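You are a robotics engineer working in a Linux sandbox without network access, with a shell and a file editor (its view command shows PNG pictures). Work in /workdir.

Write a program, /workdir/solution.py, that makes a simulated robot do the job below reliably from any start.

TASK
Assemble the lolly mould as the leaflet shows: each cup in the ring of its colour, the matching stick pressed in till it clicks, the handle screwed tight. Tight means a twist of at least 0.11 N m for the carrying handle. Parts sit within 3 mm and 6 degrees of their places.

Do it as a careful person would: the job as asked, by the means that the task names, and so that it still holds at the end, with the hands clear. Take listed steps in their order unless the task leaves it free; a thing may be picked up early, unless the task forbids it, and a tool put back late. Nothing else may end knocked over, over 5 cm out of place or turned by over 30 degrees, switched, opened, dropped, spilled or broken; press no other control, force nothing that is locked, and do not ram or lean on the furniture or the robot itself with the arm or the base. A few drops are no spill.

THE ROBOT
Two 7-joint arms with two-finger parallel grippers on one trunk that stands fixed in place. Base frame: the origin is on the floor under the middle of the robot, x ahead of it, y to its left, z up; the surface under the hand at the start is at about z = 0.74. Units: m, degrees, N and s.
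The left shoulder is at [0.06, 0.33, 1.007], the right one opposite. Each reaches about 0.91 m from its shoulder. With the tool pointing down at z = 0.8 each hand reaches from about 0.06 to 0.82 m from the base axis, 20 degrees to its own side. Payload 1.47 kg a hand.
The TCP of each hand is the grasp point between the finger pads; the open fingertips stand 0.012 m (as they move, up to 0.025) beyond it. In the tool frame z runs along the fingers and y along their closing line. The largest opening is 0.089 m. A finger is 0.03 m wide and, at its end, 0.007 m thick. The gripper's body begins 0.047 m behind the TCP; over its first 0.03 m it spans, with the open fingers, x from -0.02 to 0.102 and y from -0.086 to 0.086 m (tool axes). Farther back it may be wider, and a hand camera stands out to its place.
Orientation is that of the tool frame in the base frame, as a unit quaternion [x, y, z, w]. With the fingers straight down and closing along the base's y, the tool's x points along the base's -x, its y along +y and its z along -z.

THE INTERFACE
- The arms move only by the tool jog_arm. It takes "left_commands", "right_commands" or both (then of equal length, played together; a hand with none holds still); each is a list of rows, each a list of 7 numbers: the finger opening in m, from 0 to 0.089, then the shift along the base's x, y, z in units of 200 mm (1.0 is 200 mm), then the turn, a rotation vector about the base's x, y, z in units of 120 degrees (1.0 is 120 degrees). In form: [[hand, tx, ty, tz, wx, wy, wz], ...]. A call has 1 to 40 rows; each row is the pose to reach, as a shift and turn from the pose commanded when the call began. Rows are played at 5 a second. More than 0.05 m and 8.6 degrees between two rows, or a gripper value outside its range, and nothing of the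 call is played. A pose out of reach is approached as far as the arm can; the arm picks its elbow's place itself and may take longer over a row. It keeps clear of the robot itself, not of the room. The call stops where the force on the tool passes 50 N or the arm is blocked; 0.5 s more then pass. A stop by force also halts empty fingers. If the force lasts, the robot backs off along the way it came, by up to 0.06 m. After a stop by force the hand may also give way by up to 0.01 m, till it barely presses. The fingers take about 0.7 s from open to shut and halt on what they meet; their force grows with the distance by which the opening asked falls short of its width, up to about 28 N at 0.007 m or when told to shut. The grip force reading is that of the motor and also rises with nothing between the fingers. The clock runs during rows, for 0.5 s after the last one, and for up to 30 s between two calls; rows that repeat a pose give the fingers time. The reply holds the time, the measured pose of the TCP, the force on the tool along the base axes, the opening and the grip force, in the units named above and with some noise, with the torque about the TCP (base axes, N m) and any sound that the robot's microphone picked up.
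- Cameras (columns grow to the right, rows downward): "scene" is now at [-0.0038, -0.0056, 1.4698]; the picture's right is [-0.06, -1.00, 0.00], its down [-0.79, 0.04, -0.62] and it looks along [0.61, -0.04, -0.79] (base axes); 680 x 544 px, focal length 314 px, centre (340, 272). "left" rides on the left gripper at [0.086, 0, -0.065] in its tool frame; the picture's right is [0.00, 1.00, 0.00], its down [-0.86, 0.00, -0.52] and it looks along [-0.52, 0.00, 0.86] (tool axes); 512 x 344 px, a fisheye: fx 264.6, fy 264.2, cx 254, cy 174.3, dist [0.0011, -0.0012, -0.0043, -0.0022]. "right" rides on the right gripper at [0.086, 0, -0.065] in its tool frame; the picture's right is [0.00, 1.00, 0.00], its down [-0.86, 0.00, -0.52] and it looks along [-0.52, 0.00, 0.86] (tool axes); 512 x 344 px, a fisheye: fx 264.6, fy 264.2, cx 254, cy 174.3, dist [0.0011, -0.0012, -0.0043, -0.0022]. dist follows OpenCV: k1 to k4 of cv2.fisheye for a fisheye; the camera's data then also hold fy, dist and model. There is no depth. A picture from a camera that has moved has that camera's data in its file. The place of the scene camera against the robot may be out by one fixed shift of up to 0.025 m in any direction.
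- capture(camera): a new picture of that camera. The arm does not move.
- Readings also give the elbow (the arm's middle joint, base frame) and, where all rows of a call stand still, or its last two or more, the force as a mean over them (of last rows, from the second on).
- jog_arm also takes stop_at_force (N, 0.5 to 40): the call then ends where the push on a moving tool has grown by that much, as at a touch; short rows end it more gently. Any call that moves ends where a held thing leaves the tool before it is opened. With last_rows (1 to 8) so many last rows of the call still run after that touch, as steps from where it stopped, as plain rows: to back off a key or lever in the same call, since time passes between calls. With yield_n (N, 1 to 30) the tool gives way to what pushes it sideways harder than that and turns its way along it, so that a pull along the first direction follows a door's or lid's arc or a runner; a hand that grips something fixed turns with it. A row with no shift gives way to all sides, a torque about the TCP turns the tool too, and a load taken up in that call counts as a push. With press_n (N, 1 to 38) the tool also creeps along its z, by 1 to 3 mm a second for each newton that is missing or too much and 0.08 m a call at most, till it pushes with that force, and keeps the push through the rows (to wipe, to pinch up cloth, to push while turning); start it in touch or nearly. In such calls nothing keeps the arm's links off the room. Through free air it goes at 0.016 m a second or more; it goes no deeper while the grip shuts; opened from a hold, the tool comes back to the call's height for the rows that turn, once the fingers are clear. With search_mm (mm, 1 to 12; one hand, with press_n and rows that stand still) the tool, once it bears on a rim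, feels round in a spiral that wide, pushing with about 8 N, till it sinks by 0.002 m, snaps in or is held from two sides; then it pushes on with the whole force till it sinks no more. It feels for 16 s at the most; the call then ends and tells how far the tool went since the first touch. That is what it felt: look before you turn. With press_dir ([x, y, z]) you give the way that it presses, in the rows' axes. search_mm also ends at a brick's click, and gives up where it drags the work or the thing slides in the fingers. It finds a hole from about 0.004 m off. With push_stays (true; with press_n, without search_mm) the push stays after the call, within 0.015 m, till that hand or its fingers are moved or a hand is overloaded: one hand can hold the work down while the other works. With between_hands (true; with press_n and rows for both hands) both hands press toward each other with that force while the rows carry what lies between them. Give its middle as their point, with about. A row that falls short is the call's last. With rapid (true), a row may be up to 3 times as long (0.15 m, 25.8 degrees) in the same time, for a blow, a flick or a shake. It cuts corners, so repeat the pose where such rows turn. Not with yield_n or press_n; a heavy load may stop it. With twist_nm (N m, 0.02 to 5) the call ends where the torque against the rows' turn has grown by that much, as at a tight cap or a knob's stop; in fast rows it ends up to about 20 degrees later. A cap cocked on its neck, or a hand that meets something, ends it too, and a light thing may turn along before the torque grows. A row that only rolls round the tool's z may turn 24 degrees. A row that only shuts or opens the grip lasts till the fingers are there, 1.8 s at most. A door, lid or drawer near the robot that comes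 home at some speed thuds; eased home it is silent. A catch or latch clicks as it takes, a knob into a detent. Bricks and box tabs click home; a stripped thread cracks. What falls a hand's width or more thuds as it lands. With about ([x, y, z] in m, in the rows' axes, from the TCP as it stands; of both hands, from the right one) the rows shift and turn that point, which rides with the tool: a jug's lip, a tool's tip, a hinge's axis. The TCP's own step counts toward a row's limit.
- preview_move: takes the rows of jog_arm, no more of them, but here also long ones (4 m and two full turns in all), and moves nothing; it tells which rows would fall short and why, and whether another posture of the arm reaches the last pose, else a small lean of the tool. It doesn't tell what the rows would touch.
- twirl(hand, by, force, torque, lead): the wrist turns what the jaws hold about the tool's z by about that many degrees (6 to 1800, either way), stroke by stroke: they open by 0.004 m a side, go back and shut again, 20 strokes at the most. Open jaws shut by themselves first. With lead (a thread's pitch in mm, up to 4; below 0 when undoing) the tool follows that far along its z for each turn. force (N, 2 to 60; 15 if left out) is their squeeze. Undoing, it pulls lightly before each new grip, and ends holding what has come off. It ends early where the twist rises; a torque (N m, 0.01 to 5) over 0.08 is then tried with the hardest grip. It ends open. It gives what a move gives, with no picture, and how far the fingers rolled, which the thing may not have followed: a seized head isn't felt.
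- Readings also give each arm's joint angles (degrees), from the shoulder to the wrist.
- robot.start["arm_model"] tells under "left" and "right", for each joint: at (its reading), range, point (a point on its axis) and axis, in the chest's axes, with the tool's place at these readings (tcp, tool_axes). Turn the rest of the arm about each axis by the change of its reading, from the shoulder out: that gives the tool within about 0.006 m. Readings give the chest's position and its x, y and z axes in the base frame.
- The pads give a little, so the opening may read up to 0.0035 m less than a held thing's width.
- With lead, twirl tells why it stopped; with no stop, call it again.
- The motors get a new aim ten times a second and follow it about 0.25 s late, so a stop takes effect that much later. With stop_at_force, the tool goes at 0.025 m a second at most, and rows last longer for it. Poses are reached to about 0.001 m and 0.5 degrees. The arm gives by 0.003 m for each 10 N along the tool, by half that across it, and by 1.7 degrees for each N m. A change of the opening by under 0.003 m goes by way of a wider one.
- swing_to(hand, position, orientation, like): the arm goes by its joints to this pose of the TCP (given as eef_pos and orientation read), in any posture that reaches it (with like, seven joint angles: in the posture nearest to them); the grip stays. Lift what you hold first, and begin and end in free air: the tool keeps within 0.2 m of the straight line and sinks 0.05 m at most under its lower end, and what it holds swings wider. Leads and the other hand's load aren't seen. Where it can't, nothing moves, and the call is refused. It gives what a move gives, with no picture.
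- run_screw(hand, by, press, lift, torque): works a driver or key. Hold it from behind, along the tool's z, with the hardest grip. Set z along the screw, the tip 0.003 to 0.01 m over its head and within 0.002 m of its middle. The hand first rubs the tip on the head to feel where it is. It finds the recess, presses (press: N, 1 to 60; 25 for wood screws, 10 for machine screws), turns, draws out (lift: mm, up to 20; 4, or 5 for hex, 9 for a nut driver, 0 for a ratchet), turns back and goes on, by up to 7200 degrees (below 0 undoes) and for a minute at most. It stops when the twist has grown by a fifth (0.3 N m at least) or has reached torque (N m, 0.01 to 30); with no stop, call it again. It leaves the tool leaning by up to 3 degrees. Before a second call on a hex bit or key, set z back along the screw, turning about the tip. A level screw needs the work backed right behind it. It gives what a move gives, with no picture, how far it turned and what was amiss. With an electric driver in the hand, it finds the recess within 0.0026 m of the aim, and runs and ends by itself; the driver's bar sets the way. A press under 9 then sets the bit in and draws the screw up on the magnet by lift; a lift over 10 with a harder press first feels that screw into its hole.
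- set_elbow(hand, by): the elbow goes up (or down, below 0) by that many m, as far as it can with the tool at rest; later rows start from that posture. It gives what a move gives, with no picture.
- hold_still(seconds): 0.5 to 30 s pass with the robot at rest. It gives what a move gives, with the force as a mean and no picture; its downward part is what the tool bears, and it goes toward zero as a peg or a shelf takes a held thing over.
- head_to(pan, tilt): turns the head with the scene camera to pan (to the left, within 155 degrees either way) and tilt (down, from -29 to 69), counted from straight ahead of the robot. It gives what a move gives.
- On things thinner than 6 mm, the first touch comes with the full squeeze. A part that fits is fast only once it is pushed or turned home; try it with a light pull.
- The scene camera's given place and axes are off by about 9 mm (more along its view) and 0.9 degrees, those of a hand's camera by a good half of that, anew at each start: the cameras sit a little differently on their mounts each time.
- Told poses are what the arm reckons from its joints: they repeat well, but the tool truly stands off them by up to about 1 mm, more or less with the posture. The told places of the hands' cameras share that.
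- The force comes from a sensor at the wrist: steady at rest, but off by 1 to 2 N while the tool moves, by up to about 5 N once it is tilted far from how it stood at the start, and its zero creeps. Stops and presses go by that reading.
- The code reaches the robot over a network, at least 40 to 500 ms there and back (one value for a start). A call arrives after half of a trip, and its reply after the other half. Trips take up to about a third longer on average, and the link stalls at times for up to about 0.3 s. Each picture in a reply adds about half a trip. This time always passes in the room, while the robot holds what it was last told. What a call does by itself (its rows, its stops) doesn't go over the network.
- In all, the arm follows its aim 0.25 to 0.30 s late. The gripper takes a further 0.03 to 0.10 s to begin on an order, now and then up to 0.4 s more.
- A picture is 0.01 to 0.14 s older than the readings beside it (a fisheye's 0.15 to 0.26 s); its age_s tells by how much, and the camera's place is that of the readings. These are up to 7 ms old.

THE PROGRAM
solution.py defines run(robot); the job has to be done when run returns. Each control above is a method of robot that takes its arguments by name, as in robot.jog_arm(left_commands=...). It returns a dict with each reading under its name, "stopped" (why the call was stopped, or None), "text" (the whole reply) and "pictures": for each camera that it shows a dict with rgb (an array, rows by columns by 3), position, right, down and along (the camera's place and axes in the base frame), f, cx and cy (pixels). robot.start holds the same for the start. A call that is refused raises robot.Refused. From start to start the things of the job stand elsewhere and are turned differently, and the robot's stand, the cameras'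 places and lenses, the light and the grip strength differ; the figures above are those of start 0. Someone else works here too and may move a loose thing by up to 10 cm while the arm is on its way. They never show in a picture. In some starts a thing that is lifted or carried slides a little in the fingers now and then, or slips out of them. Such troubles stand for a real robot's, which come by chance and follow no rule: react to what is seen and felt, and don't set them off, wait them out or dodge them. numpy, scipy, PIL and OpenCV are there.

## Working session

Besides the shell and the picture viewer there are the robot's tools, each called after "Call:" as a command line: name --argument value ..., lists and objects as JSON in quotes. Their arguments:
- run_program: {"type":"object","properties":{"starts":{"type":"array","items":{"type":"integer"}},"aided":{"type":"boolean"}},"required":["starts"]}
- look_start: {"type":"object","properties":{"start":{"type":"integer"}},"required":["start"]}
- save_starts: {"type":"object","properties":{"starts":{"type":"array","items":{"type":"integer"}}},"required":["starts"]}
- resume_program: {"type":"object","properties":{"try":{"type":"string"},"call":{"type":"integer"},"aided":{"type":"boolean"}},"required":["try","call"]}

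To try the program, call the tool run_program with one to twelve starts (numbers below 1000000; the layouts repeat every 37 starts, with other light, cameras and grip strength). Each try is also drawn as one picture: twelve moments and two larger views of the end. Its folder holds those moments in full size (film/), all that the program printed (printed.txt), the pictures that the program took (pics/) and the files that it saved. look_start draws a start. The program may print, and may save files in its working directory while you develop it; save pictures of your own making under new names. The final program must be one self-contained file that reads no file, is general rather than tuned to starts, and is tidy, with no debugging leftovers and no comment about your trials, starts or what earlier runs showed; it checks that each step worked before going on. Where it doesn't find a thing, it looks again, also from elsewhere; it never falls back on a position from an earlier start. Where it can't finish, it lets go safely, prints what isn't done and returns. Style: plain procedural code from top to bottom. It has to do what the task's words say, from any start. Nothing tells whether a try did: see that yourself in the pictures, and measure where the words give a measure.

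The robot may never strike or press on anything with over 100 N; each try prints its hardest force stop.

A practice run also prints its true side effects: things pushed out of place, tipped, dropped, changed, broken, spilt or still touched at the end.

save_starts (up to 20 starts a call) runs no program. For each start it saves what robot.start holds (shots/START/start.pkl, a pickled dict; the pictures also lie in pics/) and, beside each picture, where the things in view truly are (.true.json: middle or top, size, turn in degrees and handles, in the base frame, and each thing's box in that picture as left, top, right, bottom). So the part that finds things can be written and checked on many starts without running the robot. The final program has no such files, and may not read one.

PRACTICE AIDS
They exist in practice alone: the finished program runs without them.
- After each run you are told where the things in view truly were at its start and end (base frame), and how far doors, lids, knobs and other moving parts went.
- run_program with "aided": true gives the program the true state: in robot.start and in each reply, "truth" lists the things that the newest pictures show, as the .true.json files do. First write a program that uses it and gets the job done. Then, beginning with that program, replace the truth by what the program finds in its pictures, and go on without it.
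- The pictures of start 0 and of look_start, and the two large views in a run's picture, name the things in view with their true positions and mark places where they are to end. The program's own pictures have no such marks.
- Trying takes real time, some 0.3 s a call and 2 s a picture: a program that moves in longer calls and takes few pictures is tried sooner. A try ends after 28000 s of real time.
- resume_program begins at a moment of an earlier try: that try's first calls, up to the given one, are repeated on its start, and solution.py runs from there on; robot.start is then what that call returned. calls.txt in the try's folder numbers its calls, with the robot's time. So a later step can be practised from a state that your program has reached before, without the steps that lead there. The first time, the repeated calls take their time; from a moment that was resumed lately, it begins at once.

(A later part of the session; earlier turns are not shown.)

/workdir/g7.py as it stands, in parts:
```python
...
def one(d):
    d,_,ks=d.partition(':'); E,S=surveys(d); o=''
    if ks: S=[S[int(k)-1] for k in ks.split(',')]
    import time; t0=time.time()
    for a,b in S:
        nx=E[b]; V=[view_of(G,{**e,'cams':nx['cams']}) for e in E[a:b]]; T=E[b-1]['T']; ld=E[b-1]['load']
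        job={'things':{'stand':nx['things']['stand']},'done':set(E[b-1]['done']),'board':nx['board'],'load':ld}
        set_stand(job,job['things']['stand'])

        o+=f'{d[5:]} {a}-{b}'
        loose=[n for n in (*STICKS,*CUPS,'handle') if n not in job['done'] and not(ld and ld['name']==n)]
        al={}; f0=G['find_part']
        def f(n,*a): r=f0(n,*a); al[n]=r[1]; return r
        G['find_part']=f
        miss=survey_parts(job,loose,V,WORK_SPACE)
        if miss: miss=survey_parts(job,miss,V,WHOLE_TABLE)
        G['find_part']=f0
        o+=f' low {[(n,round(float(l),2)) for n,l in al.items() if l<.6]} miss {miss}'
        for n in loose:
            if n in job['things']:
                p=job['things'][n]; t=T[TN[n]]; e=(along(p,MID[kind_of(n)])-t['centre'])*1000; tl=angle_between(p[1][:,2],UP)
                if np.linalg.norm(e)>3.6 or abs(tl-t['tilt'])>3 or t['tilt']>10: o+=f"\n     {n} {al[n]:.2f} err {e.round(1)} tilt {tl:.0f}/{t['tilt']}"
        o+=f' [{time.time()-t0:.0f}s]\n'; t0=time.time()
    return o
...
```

```bash
cd /workdir && sed -i "s/        o+=f' \[{time.time()-t0:.0f}s\]/        import resource; o+=f' {resource.getrusage(0).ru_maxrss\/\/1024}MB'; o+=f' [{time.time()-t0:.0f}s]/" g7.py && time python g7.py runs/016_start59:1,5,6 runs/014_start24:2,3,4 runs/014_start20:4 runs/014_start22:4 runs/016_start52:11,12 runs/016_start48:5,7 runs/014_start11:2,4 runs/014_start5:3 runs/016_start44:1 2>&1 | cut -c1-150
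```

```text
multiprocessing.pool.RemoteTraceback: 
"""
Traceback (most recent call last):
  File "/workdir/g7.py", line 28, in one
    miss=survey_parts(job,loose,V,WORK_SPACE)
  File "<string>", line 1359, in survey_parts
  File "/workdir/g7.py", line 26, in f
    def f(n,*a): r=f0(n,*a); al[n]=r[1]; return r
                             ~~^^^
TypeError: unhashable type: 'dict'
"""

The above exception was the direct cause of the following exception:

Traceback (most recent call last):
  File "/workdir/g7.py", line 40, in <module>
    for o in P.imap(one,sys.argv[1:]): print(o,end='',flush=True)
             ~~~~~~^^^^^^^^^^^^^^^^^^
TypeError: unhashable type: 'dict'
real	0m6.189s
user	0m11.119s
sys	0m0.467s
```

```bash
cd /workdir && sed -i "s/def f(n,\*a): r=f0(n,\*a)/def f(j,n,*a): r=f0(j,n,*a)/" g7.py && time python g7.py runs/016_start59:1,5,6 runs/014_start24:2,3,4 runs/014_start20:4 runs/014_start22:4 runs/016_start52:11,12 runs/016_start48:5,7 runs/014_start11:2,4 runs/014_start5:3 runs/016_start44:1 2>&1 | cut -c1-150
```

```text
016_start59 0-14 low [] miss [] 264MB [28s]
016_start59 101-136 low [('green stick', 0.58)] miss []
     green stick 0.58 err [ 0.5  1.  -1. ] tilt 148/147 372MB [31s]
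016_start59 136-171 low [('green stick', 0.35)] miss ['green stick'] 417MB [56s]
014_start24 58-72 low [('green stick', 0.57)] miss []
     green stick 0.57 err [ 0.5 -0.3 -0.1] tilt 162/162 259MB [21s]
014_start24 87-113 low [('green stick', 0.54)] miss []
     green stick 0.54 err [ 0.5 -0.4 -0.3] tilt 162/162 325MB [21s]
014_start24 113-139 low [('green stick', 0.55)] miss []
     green stick 0.55 err [ 0.5 -0.7 -0. ] tilt 162/162 362MB [21s]
014_start20 114-128 low [('purple stick', 0.55)] miss []
     purple stick 0.55 err [-0.2  1.  -0.9] tilt 117/117 362MB [23s]
014_start22 111-125 low [('handle', 0.38)] miss ['handle'] 362MB [21s]
016_start52 225-242 low [('handle', 0.5)] miss []
     handle 0.50 err [-0.7 -0.2  0.1] tilt 68/68 362MB [11s]
016_start52 242-274 low [('handle', 0.48)] miss []
     handle 0.48 err [-0.8 -0.1  0.6] tilt 68/68 365MB [14s]
016_start48 118-150 low [('handle', 0.46)] miss []
     handle 0.46 err [-41.   -7.9 -16. ] tilt 15/51 417MB [14s]
016_start48 186-218 low [('handle', 0.45)] miss []
     handle 0.45 err [-40.9  -7.2 -16.2] tilt 16/52 417MB [14s]
014_start11 15-29 low [('yellow cup', 0.59)] miss []
     blue cup 0.89 err [ 0.3  1.  -1.2] tilt 87/87 365MB [54s]
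014_start11 108-122 low [] miss []
     orange stick 0.71 err [ 1.   1.5 -1.9] tilt 110/109 365MB [13s]
014_start5 40-66 low [('blue cup', 0.38)] miss ['blue cup']
     red cup 0.69 err [-0.3  0.6 -0.6] tilt 55/56 417MB [63s]
016_start44 0-23 low [] miss []
     green cup 0.96 err [-1.4  0.7 -0.9] tilt 87/87
     blue cup 0.90 err [-1.2  0.4 -1.2] tilt 86/87
     handle 0.63 err [-0.2  3.3 -0.5] tilt 84/85 365MB [46s]
real	4m5.671s
user	7m22.080s
sys	0m3.261s
```

```bash
cd /workdir && ls && wc -l src/*.py solution.py && cat build.sh && free -m && ls runs | tail -30
```

```text
build.sh
ch1.py
ch10.py
ch11.py
ch2.py
ch3.py
ch4.py
ch5.py
ch6.py
ch7.py
ch8.py
ch9.py
dev.py
e1.py
e2.py
e3.py
e4.py
ed.py
f1.py
f2.py
g1.py
g2.py
g3.py
g4.py
g5.py
g6.py
g7.out
g7.py
h1.py
h2.py
h3.py
h4.py
ins.py
lg.sh
loads.py
log.txt
m1.py
m2.py
m3.py
m4.py
mont.py
moved.py
overlay.py
p1.py
p2.py
p3.py
p4.py
p5.py
p6.py
pf.py
pics
pr.sh
rg.py
runs
shots
sl.py
solution.py
src
src_v1
src_v2
src_v3
src_v4
src_v5
start0
sv.py
t.png
tab.py
v
x.py
xlib.py
   236 src/a_head.py
   275 src/b_vision.py
   207 src/c_find.py
   218 src/d_motion.py
   322 src/e_plan.py
   511 src/f_task.py
  1769 solution.py
  3538 total
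#!/bin/bash
# build.sh [dev [extra.py]]
cd /workdir; cat src/*.py > solution.py; [ "$1" = dev ] && cat overlay.py $2 >> solution.py; python -m pyflakes solution.py 2>/dev/null; python -c "import solution"; wc -l solution.py
               total        used        free      shared  buff/cache   available
Mem:            3984         336        3479          13         403        3648
Swap:              0           0           0
012_start3
012_start4
012_start5
012_start6
013_start0
014_start10
014_start11
014_start15
014_start16
014_start18
014_start20
014_start21
014_start22
014_start24
014_start3
014_start4
014_start5
015_start18
016_start37
016_start38
016_start39
016_start42
016_start44
016_start48
016_start52
016_start53
016_start55
016_start57
016_start59
016_start61
```

```bash
cd /workdir && cat src/a_head.py src/b_vision.py
```

```text
"""Assemble the lolly mould: cups into their rings, sticks into their cups, handle onto its stud.

Units are metres, degrees and newtons in the robot's base frame. A thing's pose is a pair
(origin, axes); the third column of the axes is the thing's own upward axis.
"""
import collections
import functools

import cv2
import numpy as np
from scipy import ndimage
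from scipy.spatial import ConvexHull
from scipy.spatial.transform import Rotation

HANDS = ("left", "right")
COLOURS = ("red", "orange", "yellow", "green", "blue", "purple")  # clockwise round the stand
UP = np.array([0.0, 0.0, 1.0])

SHOULDER = {"left": np.array([0.06, 0.33, 1.007]), "right": np.array([0.06, -0.33, 1.007])}
WRIST_BACK = 0.247  # from the TCP to the wrist's bend, along the tool
WRIST_ASIDE = 0.076
LONGEST_STRETCH = 0.64
NEAREST_WRIST = 0.17
UPPER_ARM = 0.298
FOREARM = 0.351
FOREARM_DIP = 12.75  # between the forearm's axis and the line from elbow to wrist
EASY_POSTURE = [0, -15, 0, 118, 0, 77, 0]
WIDEST_TURN = 135
STEEPEST_LEAN = 56
WIDE_OPEN = 0.089
BODY_BOXES = (((0.02, -0.025, -0.1), (0.102, 0.025, -0.047)),
              ((-0.04, -0.055, -0.13), (0.04, 0.055, -0.077)),
              ((-0.07, -0.05, -0.25), (0.05, 0.05, -0.13)))
TRAVEL_Z = 1.0  # a part that hangs from the hand clears everything
HOVER_Z = 0.9  # the fingers clear everything

# Stances of the left hand; the right hand's are their mirror images.
PARKED = (0.33, 0.6, 1.05, 45, 0)
STRETCHED = (0.6, 0.6, 1.05, 25, 0)
SHOWING = (0.39, 0.03, 1.02, 0, 0)  # it shows its load to the other hand
WATCHING = (0.39, 0.13, 1.08, 90, -25)  # it looks at the other hand's load

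# Hue, half-width of the hue band and least saturation of each plastic after white balance.
PAINT = {"red": (-1, 12, 0.42), "orange": (22, 10, 0.58), "yellow": (49, 11, 0.50),
         "green": (130, 35, 0.28), "blue": (220, 22, 0.32), "purple": (275, 26, 0.28)}

# Each hand's camera surveys the table from these (x, y, lean); the right hand keeps to the right.
SURVEY = ((0.48, 0.33, 25), (0.48, 0.11, 25), (0.7, 0.11, 30), (0.7, 0.33, 30))
WIDER_SURVEY = ((0.6, 0.6, 30), (0.35, 0.6, 10), (0.35, 0.33, 5), (0.35, 0.11, 5), (0.4, -0.15, 15), (0.6, -0.15, 30))
HANDS_APART = 0.44
WORK_SPACE = ((0.3, -0.56, 0.744), (0.98, 0.52, 0.888))
WHOLE_TABLE = ((0.14, -0.8, 0.744), (1.06, 0.8, 0.82))
TABLE_FRONT = 0.28  # the robot's own dark base may show nearer than this
VOXEL = 0.004
FOUND = 0.4  # least likeness of a part that counts as seen
GLIMPSED, SURE = 0.25, 0.6  # between these, it is worth a closer look
STILL_THERE = 0.33  # the same for a part that is expected at that place
STAND_FOUND = 0.25  # least support of the stand
LOOSE_PLAY = (0.01, 0.01, 0.01, 10, 10, 10)

TABLE_Z = 0.74
BOARD_Z = 0.748
BOARD_HALF = (0.16, 0.37)
BOARD = ((0.16, 0.37), (-0.16, 0.37), (-0.16, -0.37), (0.16, -0.37))
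BLOCK_Z = 0.81  # the top of the drying block
BLOCK_MARGINS = ((-0.027, -0.028, 0), (0.077, 0.028, 0))  # from the sticks in it to its sides

# The parts are turned shapes. A profile lists (radius, height) corners anticlockwise.
STAND_RADIUS = 0.085
RING_CIRCLE = 0.060
CUP_SEAT = 0.008
RING_TOP = 0.063
HUB_TOP = 0.068
STUD_TOP = 0.077
UPPER_RING = ((0.0177, 0.0582), (0.0234, 0.0582), (0.0234, RING_TOP), (0.0177, RING_TOP))
LOWER_RING = ((0.0148, CUP_SEAT), (0.0204, CUP_SEAT), (0.0204, 0.0118), (0.0148, 0.0118))
CUP_HEIGHT = 0.08
CUP = ((0, 0), (0.0129, 0), (0.0177, CUP_HEIGHT), (0, CUP_HEIGHT))
MOUTH_RADIUS = 0.0162
BLADE = ((0, -0.051), (0.0026, -0.05), (0.0026, 0), (0, 0))
CAP = ((0, 0.005), (0.0208, 0.005), (0.0208, 0.009), (0, 0.009))
GRIP = ((0, 0.009), (0.0077, 0.009), (0.0077, 0.0438), (0.0068, 0.0474), (0.0039, 0.0502), (0, 0.051))
ROD = ((0, 0), (0.007, 0), (0.007, 0.088), (0, 0.088))
KNOB = ((0, 0.088), (0.012, 0.088), (0.0148, 0.091), (0.0148, 0.105), (0.012, 0.108), (0, 0.108))

# Heights over the stand's foot: of a part's origin when it is home, and when it is about to enter.
HOME = {"cup": CUP_SEAT, "stick": 0.083, "handle": 0.073}
ENTRY = {"cup": RING_TOP, "stick": CUP_SEAT + CUP_HEIGHT, "handle": STUD_TOP}

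# Gripping: the height on a thing that fingertips reach down to while it stands upright or upside
# down, the heights on it that can be gripped while it lies, and the tilt at which it lies.
TIPS = {"cup": 0.058, "stick": 0.012, "handle": 0.083, "stand": 0.07}
TIPS_UPSIDE_DOWN = {"cup": 0.022, "stick": -0.028, "handle": 0.022}
HOLDS = {"cup": (0.068, 0.045, 0.02), "stick": (0.044, 0.03, -0.04), "handle": (0.102, 0.055, 0.025)}
LYING_TILT = {"cup": 86.6, "stick": 109, "handle": 85}
ROOM_TO_GRASP = 0.016
ROOM_TO_LET_GO = 0.009

# Slopes of its axis at which a fallen part is sought.
SLOPES = {"cup": (-2, 0.06, 0.7, 2), "stick": (-3, -1.3, -0.7, -0.36, 0.36, 1, 3), "handle": (0.09, 0.45, 0.9, 1.4, 2.5)}

# Heights on a part round which nothing else of its colour is sought.
TAKEN = {"cup": (0.005, 0.025, 0.045, 0.06), "stick": (-0.03, 0.007, 0.035)}

# Heights and radii of the discs that stand in for a part as an obstacle.
DISCS = {"cup": [(height, 0.013 + height / 16) for height in (0.008, 0.026, 0.044, 0.062, 0.08)],
         "stick": [(-0.048, 0.005), (-0.03, 0.005), (0.009, 0.021), (0.035, 0.008), (0.051, 0.008)],
         "handle": [(height, 0.008) for height in np.arange(0.004, 0.09, 0.012)] + [(0.094, 0.015), (0.108, 0.015)]}

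CUPS = [colour + " cup" for colour in COLOURS]
STICKS = [colour + " stick" for colour in COLOURS]
MOST_STEPS = 90
MOST_SETBACKS = 12  # with any one part
TIGHT = 0.22  # N m, twice what the task asks
THREAD_TURN = 2150  # degrees that the handle turns from the stud's first thread to its seat


class Setback(Exception):
    """A step went otherwise than planned; the robot surveys the table again and plans anew."""


class Misfit(Setback):
    """The part in the hand didn't go in; nothing else has changed."""


# ---------------------------------------------------------------- geometry

def unit(vector):
    return vector / np.linalg.norm(vector)


def spin(vector):
    """Rotation matrix for a rotation vector in radians."""
    return Rotation.from_rotvec(vector).as_matrix()


def heading(angle):
    """Level unit vector that points `angle` degrees to the left of straight ahead."""
    return np.array([np.cos(np.radians(angle)), np.sin(np.radians(angle)), 0.0])


def bearing(vector):
    return np.degrees(np.arctan2(vector[1], vector[0]))


def wrap(angle):
    return (angle + 180) % 360 - 180


def angle_between(a, b):
    return np.degrees(np.arccos(np.clip(np.dot(unit(a), unit(b)), -1, 1)))


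def axes_along(axis):
    """Some right-handed axes whose third one is `axis`."""
    axis = unit(np.asarray(axis, float))
    first = unit(np.cross([0, 1.0, 0] if abs(axis[2]) > 0.7 else UP, axis))
    return np.column_stack([first, np.cross(axis, first), axis])


def compose(outer, inner):
    return outer[0] + outer[1] @ inner[0], outer[1] @ inner[1]


def relative(outer, pose):
    """`pose` as seen from the frame `outer`."""
    return outer[1].T @ (pose[0] - outer[0]), outer[1].T @ pose[1]


def along(pose, height):
    """The point `height` up a thing's own axis."""
    return pose[0] + height * pose[1][:, 2]


def ramp(value, low, high):
    return np.clip((value - low) / (high - low), 0, 1)


def ring_offset(colour):
    return RING_CIRCLE * heading(-60 * COLOURS.index(colour))


def kind_of(name):
    return name.split()[-1]


def pieces(name):
    """The turned pieces of a thing, each as (look, offset, profile)."""
    if name == "stand":
        return [(colour, ring_offset(colour), ring)
                for colour in COLOURS for ring in (UPPER_RING, LOWER_RING)]
    if name == "board":
        return [("white", np.zeros(3), BOARD)]
    if name == "handle":
        return [("black", np.zeros(3), KNOB), ("steel", np.zeros(3), ROD)]
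    colour, kind = name.split()
    return [(colour, np.zeros(3), profile) for profile in ([CUP] if kind == "cup" else [CAP, GRIP])]


def bare_pieces(name):
    """The same for a part that stands in nothing, so that a stick shows its blade."""
    return pieces(name) + [(name.split()[0], np.zeros(3), BLADE)] * (kind_of(name) == "stick")


def width_at(name, height):
    """The width of a part between finger pads that are centred at this height on it."""
    if name == "stand":
        return 0.008
    if kind_of(name) == "cup":
        return 2 * np.interp(height + 0.01, (0, CUP_HEIGHT), (CUP[1][0], CUP[2][0]))
    if kind_of(name) == "stick":
        return 2 * (GRIP if height > 0 else BLADE)[1][0]
    return 2 * (KNOB[2][0] if height > 0.08 else ROD[1][0])


def box_points(low, high, spacing):
    """A lattice that fills a box, as an array with one dimension for each of x, y and z."""
    ticks = [np.linspace(a, b, round((b - a) / spacing) + 1) for a, b in zip(low, high)]
    return np.stack(np.meshgrid(*ticks, indexing="ij"), axis=-1)


def tip_reach(gap):
    """How far the fingertips stand beyond the TCP; they swing forward as they shut."""
    return np.sqrt(0.055 ** 2 - (gap / 2 - 0.009) ** 2) - 0.03


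def finger_boxes(gap):
    """Boxes round both fingers and their links, in the tool's frame."""
    inner, tip = gap / 2, tip_reach(gap)
    boxes = [((-0.015, inner, tip - 0.014), (0.015, inner + 0.008, tip)),
             ((-0.015, inner, tip - 0.038), (0.015, inner + 0.013, tip - 0.014)),
             ((-0.019, inner, tip - 0.054), (0.019, inner + 0.024, tip - 0.038)),
             ((-0.019, inner - 0.012, tip - 0.085), (0.019, inner + 0.041, tip - 0.054))]
    return boxes + [((a[0], -b[1], a[2]), (b[0], -a[1], b[2])) for a, b in boxes]


# ---------------------------------------------------------------- pictures

def colour_cast(rgb):
    """The camera's tint, taken from the whitest things in its picture."""
    pixels = rgb.reshape(-1, 3).astype(np.float32)
    weakest = pixels.min(axis=1)
    unclipped = pixels.max(axis=1) < 254
    chosen = unclipped & (weakest >= np.percentile(weakest[unclipped], 90))
    white = np.median(pixels[chosen], axis=0)
    return white / white.max()


def look_maps(rgb):
    """For each look, how much each pixel of a white-balanced picture has it, from 0 to 255."""
    hue, saturation, value = cv2.split(cv2.cvtColor(cv2.GaussianBlur(rgb, (0, 0), 0.6),
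                                                    cv2.COLOR_RGB2HSV))
    maps = {}
    for colour, (middle, width, least) in PAINT.items():
        maps[colour] = (ramp(abs(wrap(hue - middle)), width + 3, width - 3)
                        * ramp(saturation, least - 0.1, least + 0.1)
                        * ramp(saturation * value, 0.05, 0.11))
    maps["black"] = ramp(value, 0.56, 0.40) * ramp(saturation * value, 0.13, 0.07)
    maps["white"] = ramp(saturation, 0.22, 0.12) * ramp(value, 0.4, 0.55)
    maps["wood"] = ramp(saturation, 0.12, 0.22) * ramp(abs(hue - 32), 16, 10)
    return {look: (255 * share).round().astype(np.uint8) for look, share in maps.items()}


def make_view(picture, camera, fingers):
    """A picture with its look maps.

    `camera` holds that camera's tint and mounting error, `fingers` the points of the hand's fingers.
    """
    rgb = picture["rgb"].astype(np.float32) / camera["cast"]
    rgb = (rgb / np.percentile(rgb.max(axis=2), 85)).astype(np.float32)
    told = np.column_stack([picture["right"], picture["down"], picture["along"]])
    return masked({"rgb": rgb, "maps": look_maps(rgb), "camera": camera, "fingers": fingers,
                   "told": (np.array(picture["position"], float), told),
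                   "focal": np.array([picture["f"], picture["fy"]]),
                   "centre": np.array([picture["cx"], picture["cy"]]),
                   "dist": np.array(picture["dist"], float)})


def eye(view):
    """The camera's pose, corrected for its mounting error."""
    error = view["camera"]["error"]
    return compose(view["told"], (error[:3], spin(error[3:])))


def project(view, points):
    """Pixels of points in a fisheye picture, and which of them are in open view."""
    origin, axes = eye(view)
    local = (points - origin) @ axes
    side = np.hypot(local[..., 0], local[..., 1]) + 1e-9
    off_axis = np.arctan2(side, local[..., 2])
    square = np.minimum(off_axis, 1.3) ** 2
    k1, k2, k3, k4 = view["dist"]
    bent = off_axis * (1 + square * (k1 + square * (k2 + square * (k3 + square * k4))))
    pixels = view["centre"] + view["focal"] * local[..., :2] * (bent / side)[..., None]
    rows, columns = view["open"].shape
    seen = view["open"][np.clip(pixels[..., 1], 0, rows - 1).astype(int),
                        np.clip(pixels[..., 0], 0, columns - 1).astype(int)]
    return pixels, (seen > 0) & (off_axis < 1.04)


def masked(view, lumps=()):
    """The view without its border, the fingers and these lumps of points."""
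    view = {**view, "open": np.pad(np.ones(np.subtract(view["rgb"].shape[:2], 8), np.uint8), 4)}
    for points in (*view["fingers"], *lumps):
        hull = cv2.convexHull(project(view, points)[0].round().astype(np.int32))
        cv2.fillConvexPoly(view["open"], hull, 0)
        cv2.polylines(view["open"], [hull], True, 0, 5)
    return view


def bulk(name, pose):
    """A part as lumps of points."""
    circle = np.array([heading(turn) for turn in range(0, 360, 20)])
    return [pose[0] + np.vstack([(radius + 0.001) * circle + height * UP for radius, height in profile]) @ pose[1].T
            for *_, profile in bare_pieces(name)]


def sample(image, pixels):
    """Interpolated values of an image at a two-dimensional array of pixels."""
    return cv2.remap(image, pixels.astype(np.float32), None, cv2.INTER_LINEAR,
                     borderMode=cv2.BORDER_REPLICATE)


def shows(view, look, pixels):
    """How much these pixels have a look, from 0 to 1."""
    return sample(view["maps"][look], pixels) / np.float32(255)


# ---------------------------------------------------------------- fitting shapes to edges

def outline(profile, viewpoint, spacing):
    """Points on the silhouette of a turned shape and their outward normals, in its own frame."""
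    corners = np.array(profile, float)
    sides = np.roll(corners, -1, axis=0) - corners
    facing = np.column_stack([sides[:, 1], -sides[:, 0]]) / np.hypot(*sides.T)[:, None]
    points, normals = [], []
    for i, (radius, height) in enumerate(corners):
        before, after = facing[i - 1], facing[i]
        if radius > 0 and before[0] * after[1] > before[1] * after[0]:
            turn = np.linspace(0, 2 * np.pi, int(2 * np.pi * radius / spacing) + 6, endpoint=False)
            outward = np.column_stack([np.cos(turn), np.sin(turn), 0 * turn])
            rim = radius * outward + height * UP
            first, second = (n[0] * outward + n[1] * UP for n in (before, after))
            seen = [((viewpoint - rim) * n).sum(axis=1)[:, None] for n in (first, second)]
            on_edge = (seen[0] * seen[1] < 0)[:, 0]
            points.append(rim[on_edge])
            normals.append((abs(seen[1]) * first + abs(seen[0]) * second)[on_edge])
        if abs(after[0]) < 0.1 or radius + corners[(i + 1) % len(corners), 0] == 0:
            continue
        cosine = ((radius + sides[i, 0] / sides[i, 1] * (viewpoint[2] - height))
                  / (np.hypot(*viewpoint[:2]) + 1e-9))
        if abs(cosine) < 1:
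            count = int(np.hypot(*sides[i]) / spacing) + 1
            line = corners[i] + sides[i] * ((np.arange(count) + 0.5) / count)[:, None]
            for sign in (-1, 1):
                outward = heading(bearing(viewpoint) + sign * np.degrees(np.arccos(cosine)))
                points.append(line[:, :1] * outward + line[:, 1:] * UP)
                normals.append(np.tile(after[0] * outward + after[1] * UP, (count, 1)))
    normals = np.vstack(normals)
    return np.vstack(points), normals / np.linalg.norm(normals, axis=1)[:, None]


def edge_offsets(view, look, pixels, directions, reach):
    """How many pixels out the nearest edge of that look lies, and how clear it is (0 to 1)."""
    steps = np.arange(-reach - 3, reach + 3.01, 0.5)
    lines = pixels[:, None] + directions[:, None] * steps[:, None]
    slope = -ndimage.gaussian_filter1d(sample(view["rgb"], lines), 1.2, axis=1, order=1)
    change = np.linalg.norm(slope, axis=2)
    middle = slice(6, -6)
    if look == "steel":
        wood, white = (shows(view, backdrop, lines) for backdrop in ("wood", "white"))
        beyond = np.maximum(wood[:, 10:-2] - wood[:, 2:-10], np.minimum(white[:, 9:-3], white[:, 12:]))
        clear = ramp(change[:, middle], 0.006, 0.03) * beyond.clip(0.3)
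    elif look == "mouth":  # the inside of a cup is darker than its rim
        light = np.log(sample(view["rgb"], lines).sum(axis=2) + 0.05)
        clear = ramp(light[:, 9:-3] - light[:, 3:-9], 0.05, 0.4)
    else:
        have = shows(view, look, lines)
        clear = np.maximum(have[:, 2:-10], have[:, 4:-8]) - np.minimum(have[:, 8:-4], have[:, 10:-2])
    peak = (change[:, middle] >= change[:, 5:-7]) & (change[:, middle] > change[:, 7:-5])
    merit = peak * clear * np.sqrt(change[:, middle]) / (1 + (steps[middle] / reach) ** 2)
    best = merit.argmax(axis=1)
    row = np.arange(len(best))
    low, top, high = (change[row, best + 6 + k] for k in (-1, 0, 1))
    offsets = steps[best + 6] + 0.25 * (high - low) / np.maximum(2 * top - low - high, 1e-6)
    found = merit[row, best] > 0
    return np.where(found, offsets, 0), found * ramp(clear[row, best], 0.15, 0.6)


def board_outline(viewpoint):
    """Points on the silhouette of the board and their outward normals, in its own frame."""
    points, normals = [], []
    for corner, following in zip(BOARD, BOARD[1:] + BOARD[:1]):
        line = np.linspace((*corner, 0), (*following, 0), 60)[2:-2]
        outward = np.cross(unit(line[1] - line[0]), UP)
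        points.append(line + (TABLE_Z - BOARD_Z) * UP * ((viewpoint - line[0]) @ outward > 0))
        normals.append(np.tile(outward, (len(line), 1)))
    return np.vstack(points), np.vstack(normals)


def mouth(viewpoint, spacing):
    """The near half of a cup's inner rim and its outward normals, in the cup's frame."""
    outward = np.array([heading(turn) for turn in np.arange(0, 360, np.degrees(spacing / MOUTH_RADIUS))])
    rim = MOUTH_RADIUS * outward + CUP_HEIGHT * UP
    near = ((viewpoint - rim) * outward).sum(axis=1) > 0
    return rim[near], outward[near]


def silhouettes(shape, pose, view):
    """The edges of each piece of a thing in a picture, without those that another piece overlaps.

    Each entry holds the look, points, normals, pixels and the pixels' shift per metre along the normals.
    """
    origin, axes = pose
    viewpoint = axes.T @ (eye(view)[0] - origin)
    spacing = 2.5 * np.linalg.norm(viewpoint - 0.05 * UP) / view["focal"][0]
    found, covers = [], {}
    for piece, (look, offset, profile) in enumerate(shape):
        edges = {look: board_outline(viewpoint) if profile is BOARD else outline(profile, viewpoint - offset, spacing)}
        if profile is CUP and unit(viewpoint - offset - CUP_HEIGHT * UP)[2] > 0.3:
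            edges["mouth"] = mouth(viewpoint - offset, spacing)
        for edge, (points, normals) in edges.items():
            points, normals = origin + (points + offset) @ axes.T, normals @ axes.T
            pixels, seen = project(view, points)
            if profile is CUP and axes[2, 2] > 0.9:
                seen &= points[:, 2] > BOARD_Z + 0.022  # the foot of a standing cup mirrors the ground
            if edge == look and profile[0][0] == 0 and len(shape) > 1:
                covers[piece] = ConvexHull(pixels, qhull_options="QJ").equations
            shift = (project(view, points + 1e-4 * normals)[0] - pixels) / 1e-4
            found.append((piece, seen, edge, points, normals, pixels, shift))
    for piece, seen, _, _, _, pixels, _ in found:
        for sides in (covers[other] for other in covers if other != piece):
            seen &= (pixels @ sides[:, :2].T + sides[:, 2]).max(axis=1) > 1.5
    return [(edge, *(column[seen] for column in columns)) for _, seen, edge, *columns in found if seen.any()]


def match(shape, pose, view, reach):
    """A thing's outline against one picture: points, normals, pixels per metre, offsets, clarity."""
    found = [(np.zeros((0, 3)), np.zeros((0, 3)), np.zeros(0), np.zeros(0), np.zeros(0))]
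    for look, points, normals, pixels, shift in silhouettes(shape, pose, view):
        scale = np.linalg.norm(shift, axis=1)
        found.append((points, normals, scale,
                      *edge_offsets(view, look, pixels, shift / scale[:, None], reach)))
    return [np.concatenate(column) for column in zip(*found)]


def support(shape, pose, views, slack=1):
    """The share of a thing's outline that the pictures bear out, to about `slack` pixels."""
    matches = [match(shape, pose, view, 2 * slack) for view in views]
    good = sum((clear * ramp(abs(offsets) / slack, 1.6, 0.8)).sum() for *_, offsets, clear in matches)
    return good / (10 + sum(len(found[0]) for found in matches))


def fill(shape, pose, views):
    """The share of a part's inside that shows its look."""
    shown = [np.zeros(1)]
    for view in views:
        for look, _, _, pixels, _ in silhouettes(shape, pose, view):
            if look in view["maps"]:
                inward = pixels + np.array([0.2, 0.5, 0.8])[:, None, None] * (pixels.mean(axis=0) - pixels)
                shown.append(shows(view, look, inward).ravel())
    return np.concatenate(shown).mean()


def likeness(shape, pose, views):
    return support(shape, pose, views) * ramp(fill(shape, pose, views), 0.3, 0.75)


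def fit(shape, pose, views, play, frame=np.eye(3), reaches=(8, 6, 4, 3, 2, 2), calibrate=False):
    """Move a thing's pose until its outline lies on the pictures' edges.

    `play` tells how far the given pose may be out: along the axes `frame` (m) and about them
    (degrees). With `calibrate` the cameras' mounting errors are fitted as well.
    """
    cameras = list({id(v["camera"]): v["camera"] for v in views}.values()) if calibrate else []
    mounting = [0.004] * 3 + [0.008] * 3
    stiffness = np.r_[play[:3], np.radians(play[3:]), 0.03, mounting * len(cameras)] ** -2.0
    pivot = along(pose, 0.04)
    first = relative((pivot, np.eye(3)), pose)
    state = np.concatenate([np.zeros(7)] + [camera["error"] for camera in cameras])
    for reach in reaches:
        rows, offsets, clear = [], [], []
        for view in views:
            points, normals, scale, offset, clarity = match(shape, pose, view, reach)
            row = np.zeros((len(points), len(state)))
            row[:, :3] = normals @ frame
            row[:, 3:6] = np.cross(points - pivot - frame @ state[:3], normals) @ frame
            origin, axes = eye(view)
            for k, camera in enumerate(cameras):
                if view["camera"] is camera:
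                    row[:, 7 + 6 * k:10 + 6 * k] = -normals @ axes
                    row[:, 10 + 6 * k:13 + 6 * k] = -np.cross(points - origin, normals) @ axes
            row *= scale[:, None]
            row[:, 6] = 1  # blur makes all edges seem a little farther out or in
            rows.append(row)
            offsets.append(offset - state[6])
            clear.append(clarity * 40 / (40 + len(points)))  # errors along one outline go together
        rows, offsets, clear = np.vstack(rows), np.concatenate(offsets), np.concatenate(clear)
        step = np.zeros(len(state))
        for tolerance in np.geomspace(reach, max(0.6, reach / 5), 4):
            weights = clear / (1 + ((offsets - rows @ step) / tolerance) ** 2) ** 2
            weighted = rows.T * weights
            step = np.linalg.solve(weighted @ rows + np.diag(stiffness),
                                   weighted @ offsets - stiffness * state)
        state += step
        pose = compose((pivot + frame @ state[:3], spin(frame @ state[3:6])), first)
        for k, camera in enumerate(cameras):
            camera["error"] = state[7 + 6 * k:13 + 6 * k].copy()
    return pose
```

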